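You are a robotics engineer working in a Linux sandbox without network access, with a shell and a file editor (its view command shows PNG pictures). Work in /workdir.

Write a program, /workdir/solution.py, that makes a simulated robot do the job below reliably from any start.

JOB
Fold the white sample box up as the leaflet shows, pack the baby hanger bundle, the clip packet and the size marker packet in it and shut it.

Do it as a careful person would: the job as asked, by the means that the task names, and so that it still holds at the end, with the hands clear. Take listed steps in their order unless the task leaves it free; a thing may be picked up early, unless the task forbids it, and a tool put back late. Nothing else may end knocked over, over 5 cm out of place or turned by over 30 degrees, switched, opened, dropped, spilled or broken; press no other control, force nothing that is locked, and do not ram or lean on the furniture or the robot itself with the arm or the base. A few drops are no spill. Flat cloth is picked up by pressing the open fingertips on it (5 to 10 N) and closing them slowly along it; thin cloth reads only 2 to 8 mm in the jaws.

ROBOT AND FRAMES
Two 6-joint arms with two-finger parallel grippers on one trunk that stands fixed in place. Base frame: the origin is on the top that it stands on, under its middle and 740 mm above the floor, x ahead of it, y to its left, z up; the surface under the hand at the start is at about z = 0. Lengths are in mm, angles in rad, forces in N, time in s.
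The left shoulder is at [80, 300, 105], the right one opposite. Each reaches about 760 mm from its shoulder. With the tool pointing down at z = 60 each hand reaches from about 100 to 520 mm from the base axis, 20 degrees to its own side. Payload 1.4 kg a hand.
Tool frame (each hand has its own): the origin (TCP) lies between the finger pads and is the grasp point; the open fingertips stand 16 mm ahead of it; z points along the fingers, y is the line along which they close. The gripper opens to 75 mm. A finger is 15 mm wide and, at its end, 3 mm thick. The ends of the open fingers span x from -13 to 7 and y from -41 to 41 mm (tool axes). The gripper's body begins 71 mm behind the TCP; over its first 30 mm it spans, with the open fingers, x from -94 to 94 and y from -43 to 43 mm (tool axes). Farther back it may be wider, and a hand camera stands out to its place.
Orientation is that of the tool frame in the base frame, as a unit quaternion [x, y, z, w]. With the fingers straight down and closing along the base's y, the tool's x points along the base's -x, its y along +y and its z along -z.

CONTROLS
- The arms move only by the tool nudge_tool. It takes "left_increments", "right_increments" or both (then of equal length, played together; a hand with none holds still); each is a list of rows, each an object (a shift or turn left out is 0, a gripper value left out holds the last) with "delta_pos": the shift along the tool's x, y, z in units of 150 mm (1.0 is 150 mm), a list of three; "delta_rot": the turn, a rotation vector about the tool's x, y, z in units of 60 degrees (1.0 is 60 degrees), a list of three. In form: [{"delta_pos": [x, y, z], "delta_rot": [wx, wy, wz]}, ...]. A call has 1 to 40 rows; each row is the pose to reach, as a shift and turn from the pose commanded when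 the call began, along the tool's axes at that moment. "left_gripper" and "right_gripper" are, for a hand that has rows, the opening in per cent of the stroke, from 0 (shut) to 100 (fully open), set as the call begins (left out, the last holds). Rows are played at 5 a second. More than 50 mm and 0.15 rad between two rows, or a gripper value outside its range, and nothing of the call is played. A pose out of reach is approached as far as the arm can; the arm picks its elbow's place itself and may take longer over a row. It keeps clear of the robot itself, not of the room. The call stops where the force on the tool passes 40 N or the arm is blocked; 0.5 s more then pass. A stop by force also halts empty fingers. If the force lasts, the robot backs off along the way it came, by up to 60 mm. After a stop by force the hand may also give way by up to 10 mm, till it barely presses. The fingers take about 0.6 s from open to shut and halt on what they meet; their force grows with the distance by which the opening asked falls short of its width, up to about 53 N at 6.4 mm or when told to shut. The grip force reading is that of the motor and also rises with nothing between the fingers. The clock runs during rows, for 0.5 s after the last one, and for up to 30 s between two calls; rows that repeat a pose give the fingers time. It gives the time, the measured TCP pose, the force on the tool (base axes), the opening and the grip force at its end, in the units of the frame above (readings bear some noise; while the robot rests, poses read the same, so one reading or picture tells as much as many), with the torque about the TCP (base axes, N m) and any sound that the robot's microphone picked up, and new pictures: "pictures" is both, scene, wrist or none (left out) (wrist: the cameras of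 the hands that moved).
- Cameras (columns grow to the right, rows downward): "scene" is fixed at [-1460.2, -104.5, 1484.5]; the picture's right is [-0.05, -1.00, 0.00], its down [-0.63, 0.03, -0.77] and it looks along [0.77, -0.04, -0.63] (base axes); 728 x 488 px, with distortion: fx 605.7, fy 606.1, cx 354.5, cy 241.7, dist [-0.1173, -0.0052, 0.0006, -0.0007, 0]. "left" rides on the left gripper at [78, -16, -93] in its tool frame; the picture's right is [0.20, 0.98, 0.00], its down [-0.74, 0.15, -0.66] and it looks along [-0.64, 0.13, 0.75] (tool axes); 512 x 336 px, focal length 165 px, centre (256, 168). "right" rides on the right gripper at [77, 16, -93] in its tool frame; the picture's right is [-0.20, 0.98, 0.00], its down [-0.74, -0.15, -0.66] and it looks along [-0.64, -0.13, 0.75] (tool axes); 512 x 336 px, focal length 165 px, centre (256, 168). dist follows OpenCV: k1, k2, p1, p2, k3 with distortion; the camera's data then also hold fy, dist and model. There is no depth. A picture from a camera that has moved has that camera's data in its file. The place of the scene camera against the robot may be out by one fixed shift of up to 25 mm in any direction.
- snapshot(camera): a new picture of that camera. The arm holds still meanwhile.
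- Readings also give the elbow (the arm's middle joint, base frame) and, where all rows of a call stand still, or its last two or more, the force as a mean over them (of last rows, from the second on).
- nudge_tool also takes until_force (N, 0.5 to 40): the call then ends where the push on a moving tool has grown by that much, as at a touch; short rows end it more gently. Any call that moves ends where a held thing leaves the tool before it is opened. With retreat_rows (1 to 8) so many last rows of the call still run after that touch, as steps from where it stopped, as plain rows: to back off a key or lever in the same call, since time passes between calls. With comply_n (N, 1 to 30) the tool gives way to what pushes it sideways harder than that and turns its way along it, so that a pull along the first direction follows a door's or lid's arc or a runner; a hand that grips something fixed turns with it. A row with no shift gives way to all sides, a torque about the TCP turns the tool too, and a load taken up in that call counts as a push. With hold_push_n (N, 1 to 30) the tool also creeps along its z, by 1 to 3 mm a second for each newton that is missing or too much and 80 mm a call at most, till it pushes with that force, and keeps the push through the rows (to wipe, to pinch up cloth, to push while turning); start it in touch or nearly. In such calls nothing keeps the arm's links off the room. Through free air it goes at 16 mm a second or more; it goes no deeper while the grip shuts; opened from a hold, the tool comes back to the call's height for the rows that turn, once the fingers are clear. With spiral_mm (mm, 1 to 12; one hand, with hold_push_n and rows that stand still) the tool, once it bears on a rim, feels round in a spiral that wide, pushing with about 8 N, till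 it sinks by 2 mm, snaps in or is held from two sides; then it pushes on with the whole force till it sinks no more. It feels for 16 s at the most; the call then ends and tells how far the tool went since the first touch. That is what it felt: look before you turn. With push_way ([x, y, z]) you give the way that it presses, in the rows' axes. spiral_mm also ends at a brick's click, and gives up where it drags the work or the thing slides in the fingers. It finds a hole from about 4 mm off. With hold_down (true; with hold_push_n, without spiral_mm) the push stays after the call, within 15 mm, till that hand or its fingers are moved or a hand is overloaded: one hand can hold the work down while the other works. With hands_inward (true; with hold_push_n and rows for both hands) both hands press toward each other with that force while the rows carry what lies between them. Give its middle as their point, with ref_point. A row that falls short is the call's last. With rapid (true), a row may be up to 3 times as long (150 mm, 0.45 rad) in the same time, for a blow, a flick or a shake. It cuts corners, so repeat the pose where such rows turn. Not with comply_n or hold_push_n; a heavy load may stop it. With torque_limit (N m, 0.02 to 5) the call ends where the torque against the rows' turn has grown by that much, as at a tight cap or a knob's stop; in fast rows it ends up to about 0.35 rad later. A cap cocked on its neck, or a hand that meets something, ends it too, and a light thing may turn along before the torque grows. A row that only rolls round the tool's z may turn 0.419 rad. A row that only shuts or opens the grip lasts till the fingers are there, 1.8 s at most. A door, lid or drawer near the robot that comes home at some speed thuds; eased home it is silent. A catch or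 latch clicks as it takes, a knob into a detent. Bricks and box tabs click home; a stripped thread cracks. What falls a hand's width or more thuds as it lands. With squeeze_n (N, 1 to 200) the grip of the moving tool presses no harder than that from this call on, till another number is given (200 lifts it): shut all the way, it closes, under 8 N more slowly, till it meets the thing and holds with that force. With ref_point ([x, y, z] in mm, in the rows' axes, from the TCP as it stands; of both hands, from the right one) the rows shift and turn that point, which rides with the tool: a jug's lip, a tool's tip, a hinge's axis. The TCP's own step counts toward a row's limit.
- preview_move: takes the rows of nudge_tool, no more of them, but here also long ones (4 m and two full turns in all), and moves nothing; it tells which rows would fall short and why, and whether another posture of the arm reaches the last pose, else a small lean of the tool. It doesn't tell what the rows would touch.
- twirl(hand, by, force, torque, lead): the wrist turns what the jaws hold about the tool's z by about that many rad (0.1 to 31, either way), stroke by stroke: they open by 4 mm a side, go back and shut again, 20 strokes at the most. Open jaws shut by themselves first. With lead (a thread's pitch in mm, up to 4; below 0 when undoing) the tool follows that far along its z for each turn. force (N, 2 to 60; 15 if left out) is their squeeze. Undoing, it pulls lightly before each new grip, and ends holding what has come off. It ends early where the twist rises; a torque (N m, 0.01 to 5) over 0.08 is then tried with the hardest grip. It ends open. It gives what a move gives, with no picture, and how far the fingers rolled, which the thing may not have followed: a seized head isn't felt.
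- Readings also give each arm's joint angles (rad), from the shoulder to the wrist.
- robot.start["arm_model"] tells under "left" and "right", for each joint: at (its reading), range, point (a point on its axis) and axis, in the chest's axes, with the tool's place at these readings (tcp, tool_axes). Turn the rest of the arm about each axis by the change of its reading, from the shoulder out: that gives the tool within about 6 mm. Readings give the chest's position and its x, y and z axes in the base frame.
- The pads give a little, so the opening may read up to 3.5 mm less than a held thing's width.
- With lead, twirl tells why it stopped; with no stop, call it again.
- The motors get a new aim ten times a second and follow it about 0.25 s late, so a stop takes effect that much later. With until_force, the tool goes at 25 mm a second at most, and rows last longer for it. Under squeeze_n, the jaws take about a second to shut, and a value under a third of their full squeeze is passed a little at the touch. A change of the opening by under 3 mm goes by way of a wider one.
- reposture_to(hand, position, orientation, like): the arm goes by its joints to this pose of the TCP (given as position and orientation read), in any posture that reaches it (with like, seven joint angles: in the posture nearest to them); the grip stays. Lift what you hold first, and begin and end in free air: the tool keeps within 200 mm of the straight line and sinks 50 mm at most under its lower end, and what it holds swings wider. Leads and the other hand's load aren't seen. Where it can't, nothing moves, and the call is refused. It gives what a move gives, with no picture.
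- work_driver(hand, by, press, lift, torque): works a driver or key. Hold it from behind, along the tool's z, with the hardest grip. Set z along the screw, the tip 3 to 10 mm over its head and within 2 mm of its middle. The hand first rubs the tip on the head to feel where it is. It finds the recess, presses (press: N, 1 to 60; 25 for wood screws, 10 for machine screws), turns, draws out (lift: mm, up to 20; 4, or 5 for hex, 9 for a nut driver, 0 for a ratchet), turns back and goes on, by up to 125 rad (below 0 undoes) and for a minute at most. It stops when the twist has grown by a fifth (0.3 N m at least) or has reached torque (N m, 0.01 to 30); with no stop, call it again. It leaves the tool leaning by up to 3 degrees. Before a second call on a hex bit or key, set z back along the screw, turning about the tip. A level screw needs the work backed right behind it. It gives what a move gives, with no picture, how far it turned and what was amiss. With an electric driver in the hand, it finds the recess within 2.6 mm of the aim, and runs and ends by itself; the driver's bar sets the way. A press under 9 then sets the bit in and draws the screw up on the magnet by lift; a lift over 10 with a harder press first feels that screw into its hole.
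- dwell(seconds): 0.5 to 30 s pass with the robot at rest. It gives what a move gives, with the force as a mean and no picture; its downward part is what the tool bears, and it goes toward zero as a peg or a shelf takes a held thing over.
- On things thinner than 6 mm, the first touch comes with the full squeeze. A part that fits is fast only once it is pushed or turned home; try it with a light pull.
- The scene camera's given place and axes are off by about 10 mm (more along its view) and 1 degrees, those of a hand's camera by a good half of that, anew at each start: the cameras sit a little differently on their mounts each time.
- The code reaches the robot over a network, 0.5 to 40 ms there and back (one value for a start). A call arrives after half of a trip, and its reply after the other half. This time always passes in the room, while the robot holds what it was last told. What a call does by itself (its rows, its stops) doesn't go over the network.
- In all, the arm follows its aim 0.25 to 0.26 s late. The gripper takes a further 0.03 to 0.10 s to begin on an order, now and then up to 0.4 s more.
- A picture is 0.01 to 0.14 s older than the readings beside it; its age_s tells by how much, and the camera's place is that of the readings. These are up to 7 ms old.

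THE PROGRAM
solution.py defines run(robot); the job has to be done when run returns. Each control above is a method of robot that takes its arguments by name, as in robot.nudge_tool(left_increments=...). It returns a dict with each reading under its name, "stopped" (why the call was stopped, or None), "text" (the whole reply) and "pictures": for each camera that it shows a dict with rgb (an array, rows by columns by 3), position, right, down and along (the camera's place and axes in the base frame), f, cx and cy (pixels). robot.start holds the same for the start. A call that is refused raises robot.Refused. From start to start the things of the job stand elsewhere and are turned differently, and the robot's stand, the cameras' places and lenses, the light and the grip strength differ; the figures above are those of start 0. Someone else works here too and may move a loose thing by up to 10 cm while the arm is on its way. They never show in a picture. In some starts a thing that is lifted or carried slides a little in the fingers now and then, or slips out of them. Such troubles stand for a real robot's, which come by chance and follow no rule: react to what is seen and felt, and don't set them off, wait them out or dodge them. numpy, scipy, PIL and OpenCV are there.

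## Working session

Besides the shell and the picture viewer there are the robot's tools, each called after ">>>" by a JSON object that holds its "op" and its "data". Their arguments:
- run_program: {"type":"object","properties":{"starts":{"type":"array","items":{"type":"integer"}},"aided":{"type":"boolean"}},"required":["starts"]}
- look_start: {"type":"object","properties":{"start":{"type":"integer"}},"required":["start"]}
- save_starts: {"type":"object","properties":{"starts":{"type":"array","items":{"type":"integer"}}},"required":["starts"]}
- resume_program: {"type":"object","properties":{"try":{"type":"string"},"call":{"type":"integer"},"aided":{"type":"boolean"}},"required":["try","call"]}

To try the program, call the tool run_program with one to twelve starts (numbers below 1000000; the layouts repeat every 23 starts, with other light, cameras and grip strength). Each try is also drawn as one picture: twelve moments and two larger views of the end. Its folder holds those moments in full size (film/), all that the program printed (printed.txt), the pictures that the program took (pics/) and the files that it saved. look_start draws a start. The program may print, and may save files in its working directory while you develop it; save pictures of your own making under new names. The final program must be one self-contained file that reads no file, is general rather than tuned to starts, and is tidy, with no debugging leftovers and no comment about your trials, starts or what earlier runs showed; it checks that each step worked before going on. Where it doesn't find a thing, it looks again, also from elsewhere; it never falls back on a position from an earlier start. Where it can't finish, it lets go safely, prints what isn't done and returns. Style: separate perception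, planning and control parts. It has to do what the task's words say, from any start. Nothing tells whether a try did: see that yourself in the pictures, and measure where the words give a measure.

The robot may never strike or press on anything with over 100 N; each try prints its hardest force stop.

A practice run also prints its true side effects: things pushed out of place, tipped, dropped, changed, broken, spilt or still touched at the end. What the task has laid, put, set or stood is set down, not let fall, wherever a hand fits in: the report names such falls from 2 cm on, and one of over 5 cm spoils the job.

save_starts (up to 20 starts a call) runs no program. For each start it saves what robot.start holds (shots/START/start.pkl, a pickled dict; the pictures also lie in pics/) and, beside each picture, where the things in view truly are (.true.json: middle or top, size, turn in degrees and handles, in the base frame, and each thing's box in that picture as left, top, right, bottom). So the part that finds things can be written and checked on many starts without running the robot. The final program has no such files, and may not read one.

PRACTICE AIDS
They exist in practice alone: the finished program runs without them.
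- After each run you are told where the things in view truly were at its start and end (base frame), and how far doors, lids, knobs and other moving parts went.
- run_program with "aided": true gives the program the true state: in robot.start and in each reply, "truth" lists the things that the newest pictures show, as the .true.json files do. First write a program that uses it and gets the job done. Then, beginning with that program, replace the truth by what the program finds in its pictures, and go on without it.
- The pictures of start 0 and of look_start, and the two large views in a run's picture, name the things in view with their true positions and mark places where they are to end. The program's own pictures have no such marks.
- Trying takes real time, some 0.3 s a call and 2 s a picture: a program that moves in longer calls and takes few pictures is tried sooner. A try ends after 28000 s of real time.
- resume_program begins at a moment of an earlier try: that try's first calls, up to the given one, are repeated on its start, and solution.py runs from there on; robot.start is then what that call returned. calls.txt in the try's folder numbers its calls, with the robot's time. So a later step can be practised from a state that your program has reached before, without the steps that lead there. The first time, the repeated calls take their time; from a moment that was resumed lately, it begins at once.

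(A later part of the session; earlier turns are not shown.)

```bash
cd /workdir && cat src/b_perception.py
```

```text
# ======================================================================================
# Perception: pictures
# ======================================================================================

FINGER_CORNERS = np.array([(x, y, z) for x, z, thick in ((-7, 16, 3), (7, 8, 3), (7, -55, 24), (-90, -67, 24))
                           for y in (0, thick)], float)
# Colours as (log of red over blue, log of green over both), reckoned from that of the table.
COLOURS = {'card': (0.49, 0.0), 'baby hanger bundle': (0.74, -0.34), 'clip packet': (0.23, 0.47),
           'size marker packet': (1.58, 0.03)}
USUAL_TABLE = np.array([-0.36, 0.04, 4.47])


def small_motion(values):
    return pose(cv2.Rodrigues(np.radians(values[:3]))[0], values[3:6])


def sample(image, pixels):
    flat = pixels.reshape(len(pixels), -1, 2).astype(np.float32)
    return cv2.remap(image, flat, None, cv2.INTER_LINEAR).reshape(pixels.shape[:-1])


class View:
    """A picture with its camera; for a hand's camera also the joint angles that were read."""

    def __init__(self, picture, screens, hand=None, joints=None, opening=0.0):
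        self.rgb, self.screens, self.hand, self.joints = picture['rgb'], screens, hand, joints
        self.size = np.array(self.rgb.shape[1::-1])
        self.focal = np.array([picture['f'], picture.get('fy', picture['f'])])
        self.centre = np.array([picture['cx'], picture['cy']]) - 0.5
        self.radial = np.array(picture.get('dist', np.zeros(2)))[:2]
        axes = np.stack([picture['right'], picture['down'], picture['along']], 1)
        self.given = pose(Rotation.from_matrix(axes).as_matrix(), picture['position'])
        self.free = np.ones(self.rgb.shape[:2], np.uint8)
        if hand:
            self.mount = inverse(tool_pose(hand, joints)) @ self.given
            self.hide_gripper(opening)
        self.blue = self.rgb[..., 2].astype(np.float32)
        self.off_table = self.rgb[..., 0] - 0.45 * self.blue

    def hide_gripper(self, opening):
        self.free = np.ones_like(self.free)
        for side in (1, -1):
            pixels = self.project(self.mount, (FINGER_CORNERS + (0, opening / 2, 0)) * (1, side, 1))[0]
            cv2.fillConvexPoly(self.free, cv2.convexHull(pixels.astype(np.int32)), 0)
        cv2.rectangle(self.free, (110, 262), (402, 336), 0, -1)
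        self.free = cv2.erode(self.free, cv2.getStructuringElement(cv2.MORPH_ELLIPSE, (27, 27)))

    def imagined(self, joints, screens):
        """The same camera at another posture."""
        other = copy.copy(self)
        other.joints, other.screens = joints, screens
        return other

    def camera(self, errors):
        """The true pose of the camera, given each hand's errors: six joint offsets and six of the camera's mount."""
        if not self.hand:
            return self.given
        error = errors[self.hand]
        return tool_pose(self.hand, self.joints + np.radians(error[:6])) @ self.mount @ small_motion(error[6:])

    def project(self, camera, points):
        local = (points - camera[:3, 3]) @ camera[:3, :3]
        flat = local[..., :2] / np.maximum(local[..., 2:], 1.0)
        if self.radial.any():
            squared = np.minimum((flat ** 2).sum(-1, keepdims=True), 1.0)
            flat = flat * (1 + self.radial[0] * squared + self.radial[1] * squared ** 2)
        return flat * self.focal + self.centre, local[..., 2]

    def rays(self, camera, pixels):
        flat = seen = (np.asarray(pixels, float) - self.centre) / self.focal
        for _ in range(5 if self.radial.any() else 0):
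            squared = (flat ** 2).sum(-1, keepdims=True)
            flat = seen / (1 + self.radial[0] * squared + self.radial[1] * squared ** 2)
        return unit(np.concatenate([flat, np.ones_like(flat[..., :1])], -1)) @ camera[:3, :3].T

    def usable(self, pixels, depth, border=6):
        inside = (depth > 15) & (pixels > border).all(-1) & (pixels < self.size - 1 - border).all(-1)
        index = np.where(inside[..., None], pixels, 0).astype(int)
        return inside & (self.free[index[..., 1], index[..., 0]] > 0)

    def screened(self, camera, rays):
        """Which rays meet a part of the robot."""
        offsets = self.screens[:, :3] - camera[:3, 3]
        along = rays @ offsets.T
        return ((along > 0) & ((offsets ** 2).sum(1) - along ** 2 < self.screens[:, 3] ** 2)).any(-1)

    def open_mask(self, camera, hidden_by=(), step=4):
        """The pixels that neither the robot nor the given slabs (with their frames) cover."""
        grid = np.stack(np.meshgrid(*[np.arange(step / 2, size, step) for size in self.size]), -1)
        rays = self.rays(camera, grid.reshape(-1, 2))
        covered = self.screened(camera, rays)
        for frame, slab in hidden_by:
            covered |= np.isfinite(slab.depth(frame, camera[:3, 3], rays))
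        mask = (~covered).reshape(grid.shape[:2]).astype(np.uint8)
        return cv2.resize(mask, tuple(self.size), interpolation=cv2.INTER_NEAREST) * self.free

    def tints(self):
        """Colour and brightness of each pixel, reckoned from those of the table."""
        logs = np.log(cv2.GaussianBlur(self.rgb.astype(np.float32), (0, 0), 0.6) + 3)
        red, green, blue = np.moveaxis(logs, -1, 0)
        tints = np.stack([red - blue, green - (red + blue) / 2, logs.mean(-1)], -1)
        plain = tints[::4, ::4][(np.abs(tints[::4, ::4, 1]) < 0.2) & (tints[::4, ::4, 2] > 3.5)]
        bluest = np.percentile(plain[:, 0], 3) if len(plain) else 0.0
        table = np.median(plain[plain[:, 0] < bluest + 0.22], 0) if bluest < -0.12 else USUAL_TABLE
        return tints - table.astype(np.float32)


def card_evidence(view):
    """For each pixel: 1 where it looks like card, -1 where like the table, 0 where like neither."""
    tints = view.tints()
    share = tints[..., 0] / COLOURS['card'][0]
    plausible = np.clip(2 - np.abs(tints[..., 1]) / 0.1, 0, 1) * np.clip((1.5 - share) / 0.2, 0, 1)
    evidence = np.clip(2.6 * (share - 0.5), -1, 1) * plausible
    return np.where(evidence > 0, evidence * np.clip(tints[..., 2] / 0.4, 0, 1), evidence)


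def item_mask(view, name):
    """The pixels that have a thing's colour; for a packet also what is printed on it."""
    tints, colour = view.tints(), np.array(COLOURS[name], np.float32)
    distance = np.linalg.norm((tints[..., :2] - colour) * (0.5, 1), axis=-1)
    others = np.min([np.linalg.norm((tints[..., :2] - other) * (0.5, 1), axis=-1)
                     for other in ((0, 0), COLOURS['card'], (0.85, 0.05))], 0)
    mask = ((distance < others) & (distance < 0.3) & (tints[..., 2] > -1.7)).astype(np.uint8)
    if ITEMS[name].solid:
        joined = cv2.morphologyEx(mask, cv2.MORPH_CLOSE, np.ones((5, 5), np.uint8))
        for contour in cv2.findContours(joined, cv2.RETR_EXTERNAL, cv2.CHAIN_APPROX_SIMPLE)[0]:
            cv2.fillConvexPoly(mask, cv2.convexHull(contour), 1)
    return mask


# ======================================================================================
# Perception: where a shape lies
# ======================================================================================

class Sight(NamedTuple):
    """A view, its camera's pose, and for each pixel the evidence for or against a thing."""
    view: View
    camera: np.ndarray
    evidence: np.ndarray

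    def at(self, points):
        pixels, depth = self.view.project(self.camera.astype(np.float32), points.astype(np.float32))
        return sample(self.evidence, np.clip(pixels, -9, 9999)) * (depth > 15)


def card_sight(view, errors, hidden_by=()):
    camera = view.camera(errors)
    return Sight(view, camera, (card_evidence(view) * view.open_mask(camera, hidden_by)).astype(np.float32))


def item_sight(view, errors, name, hidden_by=()):
    camera = view.camera(errors)
    mask = item_mask(view, name)
    evidence = (2.0 * mask - 1) * np.maximum(view.open_mask(camera, hidden_by), mask * view.free)
    return Sight(view, camera, evidence.astype(np.float32))


def rim_points(shape, margin, count):
    """Random points near the edges of a shape's slabs."""
    random = np.random.default_rng(0)
    lengths = [np.linalg.norm(slab.sides, axis=1) for _, slab in shape]
    total, points = sum(each.sum() for each in lengths), []
    for (frame, slab), each in zip(shape, lengths):
        side = random.choice(len(each), int(count * each.sum() / total) + 1, p=each / each.sum())
        along, out, up = random.uniform((0, -margin, slab.low[2]), (1, margin, slab.high[2]), (len(side), 3)).T
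        points.append(apply(frame, slab.outline[side] + along[:, None] * slab.sides[side]
                            + out[:, None] * slab.outward[side] + up[:, None] * Z))
    points = np.vstack(points)
    return points[points[:, 2] > -1]


def silhouette_weights(shape, points, eye):
    """Positive for the points that the shape covers as seen from an eye, negative for the others."""
    rays = unit(points - eye)
    covered = np.any([np.isfinite(slab.depth(frame, eye, rays)) for frame, slab in shape], 0)
    return np.where(covered, 0.5 / max(covered.sum(), 1), -0.5 / max((~covered).sum(), 1))


def search_place(sights, shape, guess, reach, yaw_reach, step, finest, count=260):
    """The place near a guess where a shape fits the evidence best, and how well (1 for each perfect view)."""
    radius = np.linalg.norm(outline_points(shape)[:, :2], axis=1).max()
    centre, middle_yaw = guess[:3, 3], yaw_of(guess)
    while True:
        points, yaw_step = rim_points(shape, max(2.5 * step, 5.0), count), np.degrees(1.3 * step / radius)
        offsets = step * np.arange(-np.ceil(reach / step), np.ceil(reach / step) + 1)
        grid = centre + np.array([(x, y, 0) for x in offsets for y in offsets if np.hypot(x, y) <= reach + step])
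        best = (-np.inf,)
        for yaw in middle_yaw + np.linspace(-yaw_reach, yaw_reach, 2 * int(np.ceil(yaw_reach / yaw_step)) + 1):
            place = flat_pose(*centre[:2], yaw)
            spread = (grid - centre)[:, None] + apply(place, points)
            scores = sum(sight.at(spread) @ silhouette_weights(shape, points, apply(inverse(place), sight.camera[:3, 3]))
                         for sight in sights)
            best = max(best, (scores.max(), yaw, *grid[scores.argmax()]))
        score, middle_yaw, centre = best[0], best[1], np.array(best[2:])
        if step <= finest:
            return flat_pose(*centre[:2], middle_yaw), score
        reach, yaw_reach, step, count = 1.6 * step, 1.6 * yaw_step, max(step / 2.5, finest), max(count, 700)


def item_spots(sight, name):
    """Where a view shows patches of a thing's colour and about its size: (pixel count, place) of each."""
    mask = cv2.morphologyEx((sight.evidence > 0).astype(np.uint8), cv2.MORPH_CLOSE, np.ones((3, 3), np.uint8))
    count, labels = cv2.connectedComponents(mask)
    size = np.ptp(outline_points(ITEMS[name].shape)[:, 0])
    table = np.abs(sight.view.tints()[..., :2]).max(-1) < 0.2
    eye, spots = sight.camera[:3, 3], []
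    for label in np.flatnonzero(np.bincount(labels.ravel(), minlength=count)[1:] >= 12) + 1:
        patch = (labels == label).astype(np.uint8)
        rays = sight.view.rays(sight.camera, np.argwhere(patch)[:, ::-1])
        if rays[:, 2].max() > -0.12:
            continue
        points = eye + rays * ((ITEM_HEIGHT / 2 - eye[2]) / rays[:, 2:])
        middle, extent = cv2.minAreaRect(points[:, :2].astype(np.float32))[:2]
        ring = cv2.dilate(patch, np.ones((11, 11), np.uint8)) > cv2.dilate(patch, np.ones((3, 3), np.uint8))
        near = min(np.linalg.norm(ARM_BASE[hand][:2] - middle) for hand in HANDS) < 850
        if near and 0.35 * size < max(extent) < 1.5 * size + 45 and table[ring].mean() > 0.25:
            spots.append((len(points), flat_pose(*middle, 0.0)))
    return spots


def find_item(sight, name, guess, reach):
    """The place of a thing in one view, or None."""
    place, score = search_place([sight], ITEMS[name].shape, guess, reach, 90 if ITEMS[name].solid else 180,
                                7.0, 1.0, count=160)
    return place if score > 0.4 else None


def table_share(sights, points):
    """For rows of points: the share of each row that some view shows as bare table."""
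    return (np.min([sight.at(points) for sight in sights], 0) < -0.5).mean(-1)


# ======================================================================================
# Perception: the edges of the box
# ======================================================================================

# Expected size of a hand's errors: joint offsets (degrees), then the camera mount's turn (degrees) and shift.
ERROR_SPREAD = np.array([1.5] * 3 + [2.0] * 3 + [0.6] * 3 + [3.0] * 3)


def make_edge_marks(spacing=5.0):
    """Points along the panels' edges: panel, point, outward normal, and whether the card is cut there."""
    marks, flat = [], Box(np.eye(4)).shape()
    for index, (name, panel) in enumerate(PANELS.items()):
        for start, side, normal in zip(panel.outline, panel.sides, panel.outward):
            count = int(np.linalg.norm(side) / spacing)
            points = start + np.arange(1, count)[:, None] / max(count, 1) * side
            creased = np.any([slab.holds(frame, apply(flat[index][0], points + 0.6 * normal)) for frame, slab in flat], 0)
            tabs = (name == 'inner wall') & (np.abs(np.abs(points[:, 0]) - 62.5) < 22) & (normal[1] > 0.9)
            marks += [(index, *point, *normal, not crease) for point, crease in zip(points[~tabs], creased[~tabs])]
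    marks = np.array(marks)
    return marks[:, 0].astype(int), marks[:, 1:4], marks[:, 4:7], marks[:, 7] > 0


MARK_PANEL, MARK_POINT, MARK_NORMAL, MARK_CUT = make_edge_marks()


def panel_depths(frames, eye, rays):
    return np.stack([panel.depth(frame, eye, rays) for frame, panel in zip(frames, PANELS.values())], 1)


def placed(frames, panels, points):
    return np.einsum('nij,nj->ni', frames[panels, :3, :3], points) + frames[panels, :3, 3]


class Edges:
    """The edges of the box that a view should show: outlines against the table, and dark cut rims on card."""

    def __init__(self, view, camera, frames, leaflet):
        middles = placed(frames, MARK_PANEL, MARK_POINT)
        pixels, depth = view.project(camera, middles)
        marks = np.flatnonzero(view.usable(pixels, depth))
        middles, pixels, depth = middles[marks], pixels[marks], depth[marks]
        panel, axes, eye = MARK_PANEL[marks], frames[MARK_PANEL[marks], :3, :3], camera[:3, 3]
        outward, face = np.einsum('nij,nj->ni', axes, MARK_NORMAL[marks]), axes[:, :, 2]
        tangent = view.project(camera, middles + np.cross(outward, face))[0] - pixels
        normal = unit(tangent[:, ::-1] * (1, -1) + 1e-9)

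        def across(step):
            return ((view.project(camera, middles + step)[0] - pixels) * normal).sum(1)

        normal *= np.where(across(outward) < 0, -1, 1)[:, None]
        half = across(face * CARD / 2)
        rim = np.abs(half)[:, None]
        rays = view.rays(camera, pixels)
        distance = np.linalg.norm(middles - eye, axis=1)
        front = panel_depths(frames, eye, rays)
        front[np.arange(len(marks)), panel] = np.inf
        behind = panel_depths(frames, eye, view.rays(camera, pixels + (rim + 3) * normal)).min(1)
        clear = (front.min(1) > distance - 4) & ~view.screened(camera, rays)
        outline = np.isinf(behind) & (across(20 * outward) + 2 * rim[:, 0] > 3)
        if leaflet is not None:
            outline &= np.all([np.isinf(slab.depth(leaflet @ frame, eye, rays)) for frame, slab in LEAFLET], 0)
        cut = (np.isfinite(behind) & (behind > distance + 4) & MARK_CUT[marks] & (rim[:, 0] > 0.5)
               & ((outward * rays).sum(1) < -0.3))
        keep = clear & (outline | cut)
        shifts = np.where(outline, np.sign(half) * CARD / 2, 0)
        self.view, self.panel, self.outline = view, panel[keep], outline[keep]
        self.points = (MARK_POINT[marks] + shifts[:, None] * Z)[keep]
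        self.pixels = (pixels + (rim * normal) * outline[:, None])[keep]
        self.normals, self.rim = normal[keep], rim[keep]
        # Points that crowd together in the picture tell no more than one.
        self.weights = np.minimum(np.linalg.norm(tangent, axis=1) * 2, 1)[keep] * np.where(self.outline, 1.0, 0.6)

    def profiles(self, reach):
        """Steps across each edge, how much the picture looks like the edge there, and where it is sharpest."""
        steps = np.arange(-reach, reach + 0.01, 0.25)

        def along(image, offset):
            return sample(image, self.pixels[:, None] + (steps + offset)[..., None] * self.normals[:, None])

        card, blue = self.view.off_table, self.view.blue
        inner, outer = along(card, -1.5), along(card, 1.5)
        contrast = (inner - outer) / (np.abs(inner) + np.abs(outer) + 14)
        slope = along(card, -0.75) - along(card, 0.75)
        dark = along(blue, -self.rim / 2) + along(blue, self.rim / 2)
        flank = 2 * np.minimum(along(blue, -self.rim - 2), along(blue, self.rim + 2))
        ridge = 2.5 * (flank - dark) / (flank + 20)
        outline = self.outline[:, None]
        return steps, np.where(outline, contrast, ridge), np.where(outline, slope, ridge)

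    def match(self, reach):
        """Find each edge within a reach (pixels) of where it should be."""
        self.likeness, self.misses = np.zeros((2, len(self.panel)))
        if len(self.panel):
            steps, likeness, sharpness = self.profiles(reach + 1)
            best = (likeness * (1 - 0.3 * (steps / (reach + 1)) ** 2)).argmax(1)
            weights = np.where(np.abs(steps - steps[best][:, None]) <= 1.5, np.maximum(sharpness, 0), 0)
            weights = np.maximum(weights - 0.6 * weights.max(1, keepdims=True), 0) + 1e-9
            self.misses, self.likeness = weights @ steps / weights.sum(1), likeness.max(1)
        self.found = (self.likeness > 0.27) & (np.abs(self.misses) < reach + 0.5)
        return self

    def moved(self, camera, frames):
        """How far each edge lies across its first place, for another camera or other panel frames."""
        pixels = self.view.project(camera, placed(frames, self.panel, self.points))[0]
        return ((pixels - self.pixels) * self.normals).sum(1)


class Unknowns:
    """What a fit may change: the box's place, some creases and the errors of some hands."""

    def __init__(self, box, errors, creases=(), hands=(), place_spread=30.0):
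        self.box, self.errors, self.creases, self.hands = box, errors, list(creases), hands
        self.names = ['x', 'y', 'yaw'] + self.creases
        self.start = np.concatenate([np.zeros(3), [box.angles[name] for name in creases]]
                                    + [errors[hand] for hand in hands])
        self.centre = np.r_[self.start[:len(self.names)], np.zeros(12 * len(hands))]
        self.spread = np.concatenate([place_spread * np.array([1, 1, 0.35]), [12.0] * len(creases)]
                                     + [ERROR_SPREAD for _ in hands])

    def state(self, x):
        first = len(self.names)
        return (Box(self.box.place @ flat_pose(*x[:3]), self.box.angles | dict(zip(self.creases, x[3:first]))),
                self.errors | dict(zip(self.hands, x[first:].reshape(-1, 12))))

    def linearise(self, x, views, leaflet, step=0.02):
        """For each view: its edges, and how each moves across the picture with each unknown."""
        box, errors = self.state(x)
        frames, first = box.frames(), len(self.names)
        trials = [self.state(x + change) for change in step * np.eye(len(x))]
        other_frames = [trial.frames() for trial, _ in trials[:first]]
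        for view in views:
            camera = view.camera(errors)
            edges = Edges(view, camera, frames, leaflet)
            columns = [edges.moved(camera, each) for each in other_frames]
            columns += [edges.moved(view.camera(each), frames) for _, each in trials[first:]]
            yield edges, (np.array(columns) - edges.moved(camera, frames)).T / step


class Fit:
    """The unknowns fitted to the edges in some views, with the doubt in each and how well the pictures agree."""

    def __init__(self, unknowns, views, leaflet, reaches):
        x, prior = unknowns.start, unknowns.spread ** -2.0
        for reach in reaches:
            self.seen, slopes = zip(*unknowns.linearise(x, views, leaflet))
            misses = np.concatenate([edges.match(reach).misses for edges in self.seen])
            counted = np.concatenate([edges.found * edges.weights for edges in self.seen])
            slopes, step = np.vstack(slopes), np.zeros(len(x))
            for width in np.geomspace(reach / 1.5, max(reach / 5, 0.6), 6):
                weights = 0.25 * counted / (1 + ((slopes @ step - misses) / width) ** 2) ** 2
                self.information = slopes.T @ (slopes * weights[:, None]) + np.diag(prior)
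                step = np.linalg.solve(self.information, slopes.T @ (misses * weights) - (x - unknowns.centre) * prior)
            x = x + step
        self.creases, (self.box, self.errors) = unknowns.creases, unknowns.state(x)
        self.doubt = dict(zip(unknowns.names, np.sqrt(np.diag(np.linalg.inv(self.information)))))
        self.panel = np.concatenate([edges.panel for edges in self.seen])
        self.weights = np.concatenate([edges.weights for edges in self.seen])
        self.agrees = (counted > 0) & (np.abs(slopes @ step - misses) < 1.6)

    def agreement(self, names=PANELS):
        """The share of the expected edge points of these panels that the pictures show."""
        weights = self.weights * np.isin(self.panel, [list(PANELS).index(name) for name in names])
        return weights @ self.agrees / (weights.sum() + 3)


def scan_crease(views, errors, box, leaflet, name, span):
    """The angle, within a span of the expected one, at which a crease fits the pictures best."""
    changes = np.arange(-span, span + 0.1, 3.0)
    cameras, scores = [view.camera(errors) for view in views], []
    for change in changes:
        frames = box.folded({name: box.angles[name] + change}).frames()
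        seen = [Edges(view, camera, frames, leaflet).match(2) for view, camera in zip(views, cameras)]
        scores.append(sum(edges.weights @ (edges.found * (1 - (edges.misses / 4) ** 2) - 0.3) for edges in seen))
    return box.angles[name] + changes[np.argmax(scores - 1.5 * (changes / span) ** 2)]


def read_box(views, errors, box, leaflet, spans):
    """Fit the box's place and its folded creases; spans tells for some creases how far off they may be."""
    box = Fit(Unknowns(box, errors), views, leaflet, (12, 7, 4)).box
    for name in CREASES:
        if name in spans:
            box = box.folded({name: scan_crease(views, errors, box, leaflet, name, spans[name])})
    creases = [name for name in CREASES if name in spans or box.angles[name]]
    return Fit(Unknowns(box, errors, creases), views, leaflet, (5, 3, 2))


def find_blank(views, errors, guess):
    """Search widely for the flat box, either way round, and fit it with the errors of the hand that saw it."""
    sights, shape = [card_sight(view, errors) for view in views], Box(np.eye(4)).shape()
    places = [search_place(sights, shape, guess @ turn(Z, yaw), 300, 90, 25, 4)[0] for yaw in (45, 225)]
    return max((Fit(Unknowns(Box(place), errors, hands=[views[0].hand]), views, None, (18, 12, 8, 5, 3))
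                for place in places), key=Fit.agreement)


def find_leaflet(views, errors, box, guess, reach):
    """The leaflet's outline changes with the place it is seen from, so a wide search is made in parts."""
    sights = [card_sight(view, errors, placed_shape(box.place, box.shape())) for view in views if view.hand]
    parts = [guess @ shift(x=along) for along in np.arange(-reach, reach + 1, 70)]
    return max((search_place(sights, LEAFLET, part, 60, 20, 16, 3) for part in parts), key=lambda found: found[1])[0]
```

```bash
cd /workdir && sed -n 1,330p src/c_planning.py
```

```text
# ======================================================================================
# Planning: clearance and free paths
# ======================================================================================

# Spheres (x, y, z, radius) round the gripper and round one finger, in tool axes.
BODY_SPHERES = np.array([(x, y, -88, 19) for x in (-76, -45, -14) for y in (-25, 25)]
                        + [(x, y, -77, 7) for x in (-88, -66, -44, -22, 0) for y in (-37, 37)]
                        + [(-45, 0, -115, 35), (-45, 0, -145, 35), (30, 0, -108, 20), (58, 0, -104, 20)], float)
CAMERA_SPHERE = {'left': (80, -16, -100, 24), 'right': (80, 16, -100, 24)}
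FINGER_SPHERES = np.array([(2, 3, -15, 4), (-16, 3, -15, 4), (-34, 3, -15, 4), (-2, 8, -40, 8), (-28, 8, -40, 8),
                           (-54, 8, -40, 8), (-5, 12, -60, 12), (-38, 12, -60, 12), (-72, 12, -60, 12)], float)
POLE_SPHERES = np.array([(0, 0, 10, 55), (0, 0, 60, 40)] + [(-0.3 * z, 0, z, 32) for z in range(100, 600, 40)], float)
BASE_RADIUS = 42.0
JOINT_LEVERS = np.array([400.0, 380.0, 330.0, 200.0, 160.0, 90.0])
# The middle four joints of postures with the hand drawn in: low, half up and high.
DRAWN_IN = np.radians([(-8, 110, 78, 0), (-25, 100, 80, 0), (-35, 85, 75, 0)])


def arm_spheres(hand, q, opening):
    """Centres and radii of spheres that cover an arm from its shoulder to near its fingertips."""
    points, axes, tool = chain(hand, q)
    fingers = FINGER_SPHERES + (0, opening / 2, 0, 0)
    on_tool = np.vstack([fingers, fingers * (1, -1, 1, 1), BODY_SPHERES, CAMERA_SPHERE[hand]])
    centres = [on_tool[:, :3] @ np.swapaxes(tool[..., :3, :3], -1, -2) + tool[..., None, :3, 3]]
    radii = [on_tool[:, 3]]
    shoulder, elbow, pitch, wrist = (points[..., k, None, :] for k in range(1, 5))
    forearm = elbow + 0.057 * (pitch - elbow) - 0.231 * np.cross(axes[..., 2, None, :], pitch - elbow)
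    motor = wrist + 66 * axes[..., 4, None, :]
    for start, end, shares, radius in ((wrist, motor, (0, 0.5, 1), 38), (motor, pitch, (0.5, 1), 38),
                                       (pitch, forearm, (0.2, 0.4, 0.6, 0.8, 1), 34),
                                       (elbow, shoulder, (0, 0.2, 0.4, 0.6, 0.8), 38)):
        shares = np.array(shares, float)[:, None]
        centres.append(start * (1 - shares) + end * shares)
        radii.append(np.full(len(shares), radius))
    return np.concatenate(centres, -2), np.concatenate(radii)


def segment_distance(points, start, end):
    way = end - start
    share = np.clip(((points - start) * way).sum(-1) / (way * way).sum(-1), 0, 1)
    return np.linalg.norm(points - start - share[..., None] * way, axis=-1)


def self_clearance(hand, q):
    """How far the hand stays outside the zone that the robot keeps free round its upper arm and base."""
    points, _, tool = chain(hand, q)
    marks = np.array([(*CAMERA_SPHERE[hand][:3], 72, 92), (-94, 0, -88, 124, 135), (0, 0, -88, 104, 115),
                      (0, 40, 0, 80, 92), (0, -40, 0, 80, 92)], float)
    places = marks[:, :3] @ np.swapaxes(tool[..., :3, :3], -1, -2) + tool[..., None, :3, 3]
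    to_arm = segment_distance(places, points[..., None, 1, :], points[..., None, 2, :]) - marks[:, 3]
    to_base = segment_distance(places, ARM_BASE[hand] - 150 * Z, ARM_BASE[hand]) - marks[:, 4]
    return np.minimum(np.minimum(to_arm, to_base).min(-1), 3 * (156 - np.degrees(q[..., 2])))


def base_spheres(hand):
    return np.array([(*ARM_BASE[hand][:2], z, BASE_RADIUS) for z in (20, 60, 110)])


def standing_spheres(hand, q, opening):
    centres, radii = arm_spheres(hand, q, opening)
    return np.c_[centres, radii]


def sphere_distance(points, spheres):
    distances = cdist(points.reshape(-1, 3), spheres[:, :3])
    distances -= spheres[:, 3]
    return distances.min(-1).reshape(points.shape[:-1])


def leaflet_distance(points, leaflet):
    if leaflet is None:
        return np.full(points.shape[:-1], 1e3)
    x, y, z = np.moveaxis((points - leaflet[:3, 3]) @ leaflet[:3, :3], -1, 0)
    face = z * sind(LEAFLET_LEAN) - (y + LEAFLET_DEPTH / 2) * cosd(LEAFLET_LEAN)
    return beyond(np.stack([np.abs(x) - LEAFLET_WIDTH / 2, np.maximum(face, y - LEAFLET_DEPTH / 2),
                            z - LEAFLET_HEIGHT], -1))


def box_distance(points, box, touched=()):
    nearest = np.full(points.shape[:-1], 1e3)
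    for (name, panel), frame in zip(PANELS.items(), [] if box is None else box.frames()):
        if name not in touched:
            nearest = np.minimum(nearest, panel.distance(frame, points))
    return nearest


class World:
    """What is known of the things on the table and of the arms."""

    def __init__(self):
        self.box = self.leaflet = None
        self.items = {}
        self.errors = {hand: np.zeros(12) for hand in HANDS}
        self.bodies = {}

    def distance(self, hand, points, box, touched=(), alone=False):
        """How far points of an arm are from the table, the leaflet, the box and the rest of the robot."""
        other = other_hand(hand)
        robot = np.vstack([POLE_SPHERES, base_spheres(other)] + ([] if alone else [self.bodies[other]]))
        return np.min([points[..., 2], sphere_distance(points, robot), leaflet_distance(points, self.leaflet),
                       box_distance(points, box, touched)], 0)

    def clearance(self, hand, q, opening, box, touched=(), alone=False):
        centres, radii = arm_spheres(hand, q, opening)
        return (self.distance(hand, centres, box, touched, alone) - radii).min(-1)

    def room(self, hand, q, opening, load=()):
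        """The clearance for travel, which also counts the fingertips and the points of a load (tool axes)."""
        tool = tool_pose(hand, q)
        points = np.array([FINGERTIP + (0, side * (opening / 2 + 1.5), 0) for side in (-1, 0, 1)] + list(load))
        points = points @ np.swapaxes(tool[..., :3, :3], -1, -2) + tool[..., None, :3, 3]
        tips = np.minimum(self.distance(hand, points, self.box) - 5, points[..., 2] - ITEM_HEIGHT).min(-1)
        if len(load):
            own = np.concatenate([segment_distance(points, *np.moveaxis(chain(hand, q)[0][..., None, 1:3, :], -2, 0)),
                                  sphere_distance(points, base_spheres(hand)) + 40], -1)
            tips = np.minimum(tips, own.min(-1) - 40)
        return np.min([tips, self.clearance(hand, q, opening, self.box), self_clearance(hand, q)], 0)

    def screens(self, hand=None, body=None):
        """Spheres round the parts of the robot that may stand in a picture; a hand's camera knows its own gripper."""
        bodies = self.bodies | ({hand: (self.bodies[hand] if body is None else body)[-10:]} if hand else {})
        return np.vstack([POLE_SPHERES, *map(base_spheres, HANDS), *bodies.values()])

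    def item_points(self, name, place=None):
        return apply(self.items[name] if place is None else place, outline_points(ITEMS[name].shape))

    def ground_room(self, points, without=()):
        """How far points (in rows) stay from the leaflet, the trunk and the things on the table."""
        room = np.minimum(leaflet_distance(points, self.leaflet), sphere_distance(points, POLE_SPHERES[:2]))
        for name in set(self.items) - set(without):
            room = np.minimum(room, sphere_distance(points, np.insert(self.item_points(name), 3, 4.0, 1)))
        return room.min(-1)


def joint_line(hand, postures, shift_a_row=36.0, turn_a_row=7.0):
    """Rows along straight lines in joint space."""
    rows = []
    for a, b in zip(postures, postures[1:]):
        tools = tool_pose(hand, np.linspace(a, b, 7))
        steps = np.array([gap(A, B) for A, B in zip(tools, tools[1:])]).max(0) * 6
        count = int(max(steps[0] / shift_a_row, steps[1] / turn_a_row, np.degrees(np.abs(b - a).max()) / 9)) + 1
        rows += list(np.linspace(a, b, count + 1)[1:])
    return np.array(rows)


def find_path(room, start, goal, wanted):
    """Postures from start to goal between which room(postures) stays large: a roadmap that is checked lazily."""
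    ends = np.array([start, goal])
    at_ends = room(ends) - 2

    def free(q):
        away = np.linalg.norm((q[:, None] - ends) * JOINT_LEVERS, axis=-1)
        return room(q) >= np.minimum((at_ends + 0.1 * away).min(1), wanted)

    def leg_free(a, b):
        return free(np.linspace(a, b, int(np.linalg.norm((b - a) * JOINT_LEVERS) / 12) + 3)).all()

    if leg_free(start, goal):
        return [start, goal]
    random = np.random.default_rng(0)
    for count in (250, 800, 2000):
        shares = random.choice([0, 0, 0.2, 0.4, 0.6, 0.8, 1, 1], (count, 1))
        nodes = start * (1 - shares) + goal * shares
        drawn_in = DRAWN_IN[random.choice(len(DRAWN_IN), count)]
        nodes[:, 1:5] += random.choice([0, 0.3, 0.6, 1], (count, 1)) * (drawn_in - nodes[:, 1:5])
        nodes += random.choice([10, 25, 50, 90], (count, 1)) / JOINT_LEVERS * random.normal(size=(count, 6))
        nodes = np.clip(nodes, JOINT_LOW + 0.08, JOINT_HIGH - 0.08)
        nodes = np.vstack([ends, nodes[free(nodes)]])
        tree = KDTree(nodes * JOINT_LEVERS)
        lengths, near = (each[:, 1:] for each in tree.query(tree.data, min(25, len(nodes))))
        graph = csr_matrix(((lengths * (1 + lengths / 400)).ravel(), near.ravel(), near.shape[1] * np.arange(len(nodes) + 1)))
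        graph.resize(len(nodes), len(nodes))
        graph, good = graph.maximum(graph.T), set()
        for _ in range(60):
            before, route = dijkstra(graph, indices=1, return_predecessors=True)[1], [0]
            while before[route[-1]] >= 0:
                route.append(before[route[-1]])
            if route[-1] != 1:
                break
            for a, b in set(zip(route, route[1:])) - good:
                if leg_free(nodes[a], nodes[b]):
                    good.add((a, b))
                else:
                    graph[a, b] = graph[b, a] = np.inf
            if good.issuperset(zip(route, route[1:])):
                path = [start]
                while len(route) > 1:
                    far = next(k for k in range(len(route) - 1, 0, -1) if k == 1 or leg_free(path[-1], nodes[route[k]]))
                    route = route[far:]
                    path.append(nodes[route[0]])
                return path
    return None


def free_path(world, hand, start, goal, opening, load=()):
    for wanted in (18.0, 6.0):
        path = find_path(lambda q: world.room(hand, q, opening, load), start, goal, wanted)
        if path:
            return joint_line(hand, path)
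    raise Failure(f'no free path for the {hand} arm')


# ======================================================================================
# Planning: where to look from
# ======================================================================================

def pan_posture(hand, bearing):
    """A posture close to the arm's base from which its camera looks out over the table."""
    return joints_for(hand, flat_pose(*ARM_BASE[hand][:2], bearing) @ shift(250, 0, 140) @ DOWN)


def rest_posture(hand):
    return pan_posture(hand, 10 if hand == 'left' else -75)


def view_postures(world, view, focus, start, distances, count):
    """Free postures, near ones first, from which a hand's camera has a point in its picture."""
    azimuth, elevation, distance, roll, nod, side = np.random.default_rng(count).uniform(
        (0, 30, distances[0], -180, -28, -22), (360, 88, distances[1], 180, 4, 22), (6000, 6)).T
    axes = Rotation.from_euler('ZX', np.c_[azimuth, -90 - elevation], degrees=True)
    cameras = np.tile(np.eye(4), (len(azimuth), 1, 1))
    cameras[:, :3, 3] = focus - distance[:, None] * axes.apply(Z)
    cameras[:, :3, :3] = (axes * Rotation.from_euler('ZXY', np.c_[roll, nod, side], degrees=True)).as_matrix()
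    postures = joints_for(view.hand, cameras @ inverse(view.mount))
    postures = postures[joint_margin(postures) > 9]
    postures = postures[world.room(view.hand, postures, STROKE) > 25]
    order = np.argsort(travel_cost(postures, start))
    return postures[np.r_[order[:count // 2], order[count // 2::max(1, len(order) * 2 // count)]][:count]]


def travel_cost(postures, start):
    return np.linalg.norm((postures - start) * JOINT_LEVERS, axis=-1) / 400


def view_gains(world, view, unknowns, postures):
    """For each posture: the information about the unknowns that a picture from there should give."""
    offsets = np.radians(world.errors[view.hand][:6])
    views = [view.imagined(q - offsets, world.screens(view.hand, standing_spheres(view.hand, q, STROKE))) for q in postures]
    return np.array([0.25 * slopes.T @ (slopes * edges.weights[:, None])
                     for edges, slopes in unknowns.linearise(unknowns.start, views, world.leaflet)])


def best_view(information, gains, measures, costs):
    """The view that leaves the least doubt in some measures (rows of factors of the unknowns), for its cost."""
    doubts = np.einsum('ij,njk,ik->n', measures, np.linalg.inv(information + gains), measures)
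    return np.argmin(np.log(doubts) + costs)


def tip_measures(hand, postures, size):
    """How the place of the fingertips at some postures depends on unknowns that end with this hand's errors."""
    points, axes, tools = chain(hand, postures)
    levers = np.radians(np.cross(axes, (tools @ np.r_[FINGERTIP, 1])[:, None, :3] - points))
    rows = np.swapaxes(levers, 1, 2).reshape(-1, 6)
    return np.pad(rows, ((0, 0), (size - 12, 6)))


# ======================================================================================
# Planning: choosing among ways to do an action
# ======================================================================================

POOR = 6.0


class Key(NamedTuple):
    """A pose that an action passes, the box at that time, the panels it may touch and its push (force, point)."""
    tool: np.ndarray
    opening: float
    box: Box
    touched: tuple = ()
    push: tuple = (np.zeros(3), FINGERTIP)


class Choice:
    """The options for one action of a hand; keys(option) gives the poses that it passes."""

    def __init__(self, hand, options, keys, dislike=lambda option: 0.0):
        self.hand, self.options = hand, list(options)
        table = [keys(option) for option in self.options]
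        self.keys = table[0]
        self.tools = np.array([[key.tool for key in row] for row in table])
        self.pushes = np.array([[key.push for key in row] for row in table])
        self.dislikes = np.array([dislike(option) for option in self.options])

    def key_costs(self, world, motion=np.eye(4), alone=False):
        """For each option and key: a cost for being near to joint limits and to obstacles, with all moved."""
        postures = joints_for(self.hand, motion @ self.tools)
        costs = np.where(joint_margin(postures) < -3, 1000.0, 0.0)
        for k, key in enumerate(self.keys):
            open_options = np.flatnonzero(costs[:, :k + 1].max(1) < 1000)
            q, (forces, points) = postures[open_options, k], np.moveaxis(self.pushes[open_options, k], 1, 0)
            commands = (q - np.radians(world.errors[self.hand][:6])
                        + joint_give(self.hand, q, forces @ motion[:3, :3].T, points))
            clearance = world.clearance(self.hand, q, key.opening, key.box.moved(motion @ key.box.place), key.touched, alone)
            shares = np.array([(joint_margin(commands) - 1) / 12, clearance / 16, self_clearance(self.hand, commands) / 20])
            costs[open_options, k] = (np.maximum(0, 1 - shares) ** 2 + 4 * (shares < 0)).sum(0)
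        return costs

    def best(self, world, motion=np.eye(4), alone=False):
        costs = self.key_costs(world, motion, alone).sum(1) + self.dislikes
        return costs.min(), self.options[costs.argmin()]


def work_place(along, across, yaw):
    """A place in the strip of table that runs out from the trunk, past the right arm."""
    return turn(Z, -43) @ flat_pose(along, across, yaw + 43)


def box_room(world, box, place, without=()):
    return world.ground_room(apply(place, outline_points(box.shape(), 20.0)), without)


def choose_place(world, box, wanted, actions, without=()):
    """Where the box should lie for some actions: where it lies if that will do, else near the wanted place."""
    choices = actions(box.moved(np.eye(4)))

    def cost(place):
        room = box_room(world, box, place, without)
        return sum(choice.best(world, place, alone=True)[0] for choice in choices) + max(0.0, 25 - room) / 5

    steps = [shift(x=20), shift(x=-20), shift(y=25), shift(y=-25), turn(Z, 7), turn(Z, -7)]
    best, least = wanted, cost(wanted)
    for _ in range(4):
        if least < 1.0:
            break
        costs = [cost(best @ step) + 0.3 for step in steps]
        if min(costs) >= least:
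            break
        best, least = best @ steps[np.argmin(costs)], min(costs) - 0.3
```

```bash
cd /workdir && sed -n 331,660p src/c_planning.py
```

```text
    return box.place if cost(box.place) < least + 1.0 else best


def box_route(world, box, goal, without=()):
    """Places along which the box can slide to a goal without meeting anything, bent aside if need be."""
    start, routes = box.place, []
    turning = wrap(yaw_of(goal) - yaw_of(start))
    shares = np.linspace(0, 1, int(max(gap(start, goal)[0] / 50, abs(turning) / 12)) + 3)
    enough = min(12.0, box_room(world, box, start, without), box_room(world, box, goal, without))
    for change in [turning] + [turning - 360 * np.sign(turning)] * int(abs(turning) > 120):
        for bend in (0, -20, 20, -40, 40, -60, 60):
            middles = (start[:3, 3] + shares[:, None] * (goal - start)[:3, 3]
                       + np.minimum(1, 2 * np.sin(np.pi * shares))[:, None] * work_place(0, bend, 0)[:3, 3])
            route = [flat_pose(*middle[:2], yaw_of(start) + change * share) for middle, share in zip(middles, shares)]
            room = min(box_room(world, box, place, without) for place in route)
            routes.append((max(0.0, enough - room) + abs(bend) / 20 + abs(change) / 100, route))
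    return min(routes, key=lambda each: each[0])[1][1:]


# ======================================================================================
# Planning: how the hand meets the box
# ======================================================================================

PALM = np.array([-90.0, 0.0, -71.0])
LEANS = (-30, -15, 0, 15, 30)
GRIP_PLACES = ({name: (-55, -28, 0, 28, 55) for name in SIDES + ('tuck',)} | {name: (-22, 0, 22) for name in WINGS}
               | {name: (-30, -15, 0, 15, 30) for name in FRONT})


class Style(NamedTuple):
    """How the jaws stand across a crease: how far along it, leaning along it, and which finger is the inner one."""
    along: float
    lean: float
    flip: int

    def tool(self, frame, y, z, tilt=0.0, opening=0.0):
        """The tool with its inner fingertip at (y, z) of a crease frame, tilted inward."""
        return (frame @ shift(self.along, y, z) @ turn(X, tilt) @ shift(y=opening / 2) @ turn(Y, self.lean)
                @ turn(Z, 180 * self.flip) @ DOWN @ shift(*-FINGERTIP))

    def holding(self, crease, angle, radius, lead=0.0):
        """The tool in line with a panel, its fingertips at a distance from the crease."""
        return self.tool(crease @ turn(X, angle - 90), -CARD / 2, radius, lead, CARD)

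    def inner(self, opening):
        return FINGERTIP + (0, (1 if self.flip else -1) * opening / 2, 0)

    def pressing(self, force, opening):
        return -force * Z, self.inner(opening)

    def dislike(self):
        return 0.01 * abs(self.lean) + 0.002 * abs(self.along)


def styles(name, leans=LEANS):
    return [Style(*each) for each in itertools.product(GRIP_PLACES[name], leans, (0, 1))]


def reaching(hand, point, pitch, roll=0.0):
    """The tool with its fingertips at a point, pitched outward from the arm's base."""
    bearing = np.degrees(np.arctan2(*(point - ARM_BASE[hand])[1::-1]))
    return shift(*point) @ turn(Z, bearing) @ turn(Y, -pitch) @ turn(Z, roll) @ DOWN @ shift(*-FINGERTIP)


def unrolled(box, name):
    """The box as it is once a fingertip presses by a panel's crease: the narrow wall top then lies flat."""
    if name != 'inner wall':
        return box
    return box.folded({'wall top': 0.0, name: box.angles['wall top'] + box.angles[name]})


def stroke_choice(box, name):
    """One fingertip presses beside the crease, the other takes the panel's edge, and the hand rolls inward."""
    crease, length = box.crease(name), PANELS[name].length
    touched = FRONT if name in FRONT else (name,)
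    return Choice('right', styles(name, (-10, 0, 10) if name in FRONT else LEANS), lambda style: [
        Key(style.tool(crease, -3, 1.5, -3, 70), 70, box, touched, style.pressing(21, 70)),
        Key(style.tool(crease, 0, 1.5, 30, length), length, box, touched, style.pressing(21, length)),
        Key(style.tool(crease, 0, 1.5, 60, length), length, box, touched, style.pressing(21, length)),
        Key(style.holding(crease, 90, length + 15), 50, box, touched)], Style.dislike)


SIDE_OVER, SIDE_GRIP = 147.0, 30.0


def side_choice(box, name):
    crease = box.crease(name)
    return Choice('right', styles(name), lambda style: [
        Key(style.holding(crease, 72, 80), 44, box, (name,)), Key(style.holding(crease, 72, SIDE_GRIP), 44, box, (name,)),
        Key(style.holding(crease, SIDE_OVER, SIDE_GRIP, 4), 3, box.folded({name: SIDE_OVER}), (name,))], Style.dislike)


WING_OVER, WING_GRIP, WING_TILT = 162.0, 34.0, 46.0
WING_OPENING = (WING_GRIP * sind(WING_OVER) - 1.5 * cosd(WING_OVER) - 1.5) / sind(WING_TILT) - 3


def wing_pressed(style, crease):
    """The inner fingertip stands on the lid, and the outer one holds the wing nearly flat above it."""
    y, z = apply(turn(X, WING_OVER), (0, WING_GRIP, -1.5))[1:]
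    return style.tool(crease, y - WING_OPENING * cosd(WING_TILT), z - WING_OPENING * sind(WING_TILT), WING_TILT, WING_OPENING)


def wing_choice(box, name):
    crease = box.crease(name)
    return Choice('right', styles(name), lambda style: [
        Key(style.holding(crease, 72, 72), 44, box, (name,)), Key(style.holding(crease, 72, WING_GRIP), 44, box, (name,)),
        Key(wing_pressed(style, crease), WING_OPENING, box, (name,))], Style.dislike)


EAR_OVER = 150.0


class EarWay(NamedTuple):
    """The hand takes an ear from above, askew if the wrist needs that, and turns it as far as end."""
    lean: float
    flip: int
    askew: float
    end: float

    def tool(self, box, name, angle, depth=30.0, askew=0.0):
        crease = box.crease(name)
        up = np.sign(crease[2, 0])
        style = Style(up * (27 - depth), up * self.lean, self.flip)
        slant_outward = style.holding(crease, 0, 30)[:3, 0] @ crease[:3, 1] < 0
        return style.holding(crease, angle, 30 if slant_outward else 46, askew)


def ear_rest(most):
    return 0.63 * most - 10


def ear_choice(box, name):
    now, touched = box.angles[name], (name, PANELS[name].parent)
    ends = [end for end in (EAR_OVER, 125, 110, 95, 80) if ear_rest(end) > now + 10 or end == EAR_OVER]
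    ways = [EarWay(*each) for each in itertools.product((60, 75, 90, 105, 120), (0, 1), (0, 12, 24), ends)]
    return Choice('right', ways, lambda way: [
        Key(way.tool(box, name, now, -12, way.askew), 50, box, touched),
        Key(way.tool(box, name, now, 30, way.askew), 50, box, touched),
        Key(way.tool(box, name, (now + way.askew + way.end) / 2), 3, box, touched),
        Key(way.tool(box, name, way.end + 2), 3, box, touched),
        Key(way.tool(box, name, max(ear_rest(way.end), now + way.askew), -12), 20, box, touched)],
        lambda way: 0.02 * (abs(way.lean - 90) + way.askew + EAR_OVER - way.end) + 0.5 * (way.end < EAR_OVER))


PIN_SPOTS, PIN_FORCE = [(50, 240), (0, 240), (80, 280), (30, 300), (50, 350)], 24.0


def pin_choice(box):
    """The left hand presses on the flat lid, so that the box stays where it is."""
    def keys(option):
        tool = reaching('left', apply(box.place, (*option[0], CARD)), option[1])
        return [Key(shift(z=30) @ tool, 0, box), Key(tool, 0, box, (), (-PIN_FORCE * Z, FINGERTIP))]
    return Choice('left', itertools.product(PIN_SPOTS, (0, 15, 25, 35)), keys,
                  lambda option: 0.005 * option[1] + 0.1 * PIN_SPOTS.index(option[0]))


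def break_choice(box):
    """As a stroke, for the front wall: the outer finger takes it behind the upright inner wall."""
    crease = box.crease('front wall')
    return Choice('right', styles('front wall', (-10, 0, 10)), lambda style: [
        Key(style.tool(crease, 30, 70, 0, 75), 75, box, FRONT),
        Key(style.tool(crease, -3, 1.5, 0, 75), 75, box, FRONT, style.pressing(22, 75)),
        *[Key(style.tool(crease, -3, 1.5, tilt, 68), 68, box, FRONT, style.pressing(22, 68)) for tilt in (29, 48)]],
        Style.dislike)


def holding_front(style, box, front, total, radius=24.0):
    """The tool on the inner wall, with the front wall at one angle and the inner wall's slope at another."""
    crease = box.folded({'front wall': front}).crease('inner wall')
    return style.holding(crease, total - front - box.angles['wall top'], radius)


def front_raising(box):
    return np.linspace((box.angles['front wall'], max(95.0, sum(box.angles[name] for name in FRONT))), (90, 142), 6)


def front_choice(box):
    steps = front_raising(box)
    return Choice('right', styles('front wall', (-10, 0, 10)), lambda style: [
        Key(holding_front(style, box, *steps[0], 62), 55, box, FRONT),
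        *[Key(holding_front(style, box, *step), 3, box, FRONT) for step in steps[::2]],
        Key(holding_front(style, box, *steps[-1]), 3, box, FRONT),
        Key(holding_front(style, box, 48, 112, 62), 24, box, FRONT)], Style.dislike)


ROLL_OPENING = 50.0


def rolling_tools(style, box):
    """The inner fingertip pushes the inner wall over; the first pose is just short of it."""
    crease, angles = box.crease('front wall'), np.array([box.angles[name] for name in FRONT])
    steps = [(*angles, 17, 0, 18)]
    steps += [(front, angles[1] + k / 2, min(angles[2] + 4 * k, 78), 17 + k, -k, 1.5)
              for k, front in enumerate(np.linspace(angles[0], 90, 6)[1:], 1)]
    steps += [(90, 12, 78, 25, -5, 1.5), (90, 13, 93, 28, -5, 1.5), (90, 15, 105, 31, -5, 1.5)]
    tools = []
    for *state, along, tilt, off in steps:
        point = apply(inverse(crease) @ box.folded(dict(zip(FRONT, state))).panel('inner wall'), (0, along, -off))
        tools.append(style.tool(crease, point[1] + 3 * max(0.0, sind(sum(state))), point[2], tilt, ROLL_OPENING))
    return tools


def straddling(style, box, opening, height, palm=0.0):
    """The outer finger against the front wall; with palm = 1 the hand leans so that its body meets the wall's top."""
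    side = -1 if style.flip else 1
    leaned = Style(-side * 35 * palm, style.lean + palm * (side * 24 - style.lean), style.flip)
    return leaned.tool(box.crease('front wall'), 1.5 - opening, height, 0, opening)


def roll_choice(box):
    return Choice('right', [Style(0, lean, flip) for lean in (-10, 0, 10) for flip in (0, 1)], lambda style: [
        *[Key(tool, ROLL_OPENING, box, FRONT) for tool in rolling_tools(style, box)[::4]],
        Key(straddling(style, box, 10, 27), 10, box, FRONT),
        Key(straddling(style, box, 10, 18, 1), 10, box, FRONT + FRONT_EARS + SIDES, (-32 * Z, PALM))], Style.dislike)


def sides_choices(box):
    upright = box.folded(dict.fromkeys(SIDES, 86.0))
    return ([stroke_choice(box, name) for name in SIDES if box.angles[name] < 45]
            + [side_choice(upright, name) for name in SIDES])


def front_choices(box):
    """The actions that make the front of the box, each with the box as it will be by then."""
    creased = box.folded({'inner wall': 60.0, 'wall top': 8.0})
    eared = creased.folded(dict.fromkeys(FRONT_EARS, 84.0))
    return [stroke_choice(box, 'inner wall'), *[ear_choice(creased, name) for name in FRONT_EARS], break_choice(eared),
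            front_choice(eared.folded({'front wall': 20.0})), roll_choice(eared.folded({'front wall': 47.0}))]


def wall_tool(style, box, name, radius=34.0):
    if name == 'front wall':
        return style.tool(box.crease(name), -8.3, radius, 0, 10)
    return style.holding(box.crease(name), max(box.angles[name], 72.0), radius)


def wall_choice(box, name, later):
    """The hand takes a wall and follows it through later states of the box."""
    touched = FRONT + FRONT_EARS if name == 'front wall' else (name,)
    return Choice('right', styles(name, (-45, *LEANS, 45)), lambda style: [
        Key(wall_tool(style, box, name, 78), 36, box, touched),
        *[Key(wall_tool(style, each, name, radius), 24, each, touched) for each in [box] + later for radius in (34, 70)]],
        Style.dislike)


def plan_carry(world, box, route):
    """The wall, the style and the part of a route through which one grip can slide the box."""
    plans = []
    for name in SIDES:
        if box.angles[name] > 45:
            choice = wall_choice(box, name, [box.moved(place) for place in route])
            costs = np.maximum.accumulate(choice.key_costs(world), 1)[:, 4::2] + choice.dislikes[:, None]
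            costs += 3.0 * np.arange(len(route))[::-1] ** 0.5
            option, last = np.unravel_index(costs.argmin(), costs.shape)
            plans.append((costs.min(), name, choice.options[option], route[:last + 1]))
    if not plans or min(plans)[0] >= 1000:
        raise Failure('no wall of the box can be gripped')
    return min(plans)[1:]


TIP_ANGLE = 88.0


def tip_choice(box):
    return wall_choice(box, 'front wall', [box.tipped(TIP_ANGLE / 2), box.tipped(TIP_ANGLE)])


# ======================================================================================
# Planning: the things to pack
# ======================================================================================

PACKED = {'baby hanger bundle': [flat_pose(0, 21, 0)],
          'clip packet': [flat_pose(56, -27, yaw) for yaw in (90, -90)],
          'size marker packet': [flat_pose(-56, -27, yaw) for yaw in (90, -90)]}
HOVER = 80.0


def item_tool(style, name, place, height=2.5):
    return style.tool(place @ shift(y=ITEMS[name].grip_y), 0, height)


def item_opening(name):
    return min(STROKE, ITEMS[name].width + 28)


def transfer_choice(world, hand, name, start, targets, dislikes=None):
    """The hand takes a thing at one place and sets it down at one of the targets, with the same grip."""
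    dislikes = np.zeros(len(targets)) if dislikes is None else dislikes
    grips = [Style(0, lean, flip) for lean in (-38, -25, -12, 0, 12, 25) for flip in (0, 1)]
    grips = [style._replace(lean=-style.lean) if style.flip else style for style in grips]
    width = ITEMS[name].width
    return Choice(hand, itertools.product(grips, range(len(targets))), lambda option: [
        Key(item_tool(option[0], name, place, height), opening, world.box)
        for place, opening in ((start, item_opening(name)), (targets[option[1]], width + 10))
        for height in (HOVER, 2.5)], lambda option: option[0].dislike() + dislikes[option[1]])


def parking_places(world, sights, name, boxes, centre):
    """A spot for a thing, in several turns: on bare table, in the right hand's reach, and clear of the other
    things and of the given boxes, each with its margin."""
    radius = np.linalg.norm(outline_points(ITEMS[name].shape)[:, :2], axis=1).max()
    disc = np.array([(r * cosd(a), r * sind(a), 1.0) for r in (radius / 2, radius) for a in range(0, 360, 30)])
    middles = centre[:3, 3] + np.array([(x, y, 0) for x in range(-240, 241, 15) for y in range(-240, 241, 15)])
    points = middles[:, None] + disc
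    room = np.min([world.ground_room(points, [name]) - 25, leaflet_distance(points, world.leaflet).min(1) - 50]
                  + [sphere_distance(points, base_spheres(hand)).min(1) - 80 for hand in HANDS]
                  + [box_distance(points, box).min(1) - margin for box, margin in boxes], 0)
    costs = (np.linalg.norm(middles - centre[:3, 3], axis=1) / 100 + np.maximum(0, 15 - room) / 5
             + np.maximum(0, np.linalg.norm((middles - ARM_BASE['right'])[:, :2], axis=1) - 430) / 20
             + 4 * (1 - table_share(sights, points * (1, 1, 0))))
    return [flat_pose(*middles[costs.argmin(), :2], yaw) for yaw in range(0, 360, 30)]


def drag_choice(world, hand, name):
    """The shut fingers press on a thing that is too far to be gripped and draw it nearer."""
    start, points = world.items[name], world.item_points(name)
    top = apply(start, (0, ITEMS[name].grip_y, ITEM_HEIGHT))
    inward = unit((ARM_BASE[hand] - top) * (1, 1, 0))
    ways = [length * apply(turn(Z, angle), inward) for length in (50, 90, 130, 170) for angle in (0, 20, -20, 40, -40)]

    def dislike(option):
        swept = points + np.linspace(0.3, 1, 5)[:, None, None] * option[0]
        room = min(world.ground_room(swept, [name]).min(), box_distance(swept, world.box).min())
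        left = np.linalg.norm((top + option[0] - ARM_BASE[hand])[:2])
        return max(0.0, 20 - room) / 3 + max(0.0, left - 450) / 50 + 0.01 * (option[1] + abs(option[2]))

    return Choice(hand, itertools.product(ways, (15, 30, 42, 55, 65), (0, 80, -80)), lambda option: [
        Key(reaching(hand, top + step, *option[1:]), 0, world.box) for step in (60 * Z, 0 * Z, option[0])], dislike)
```

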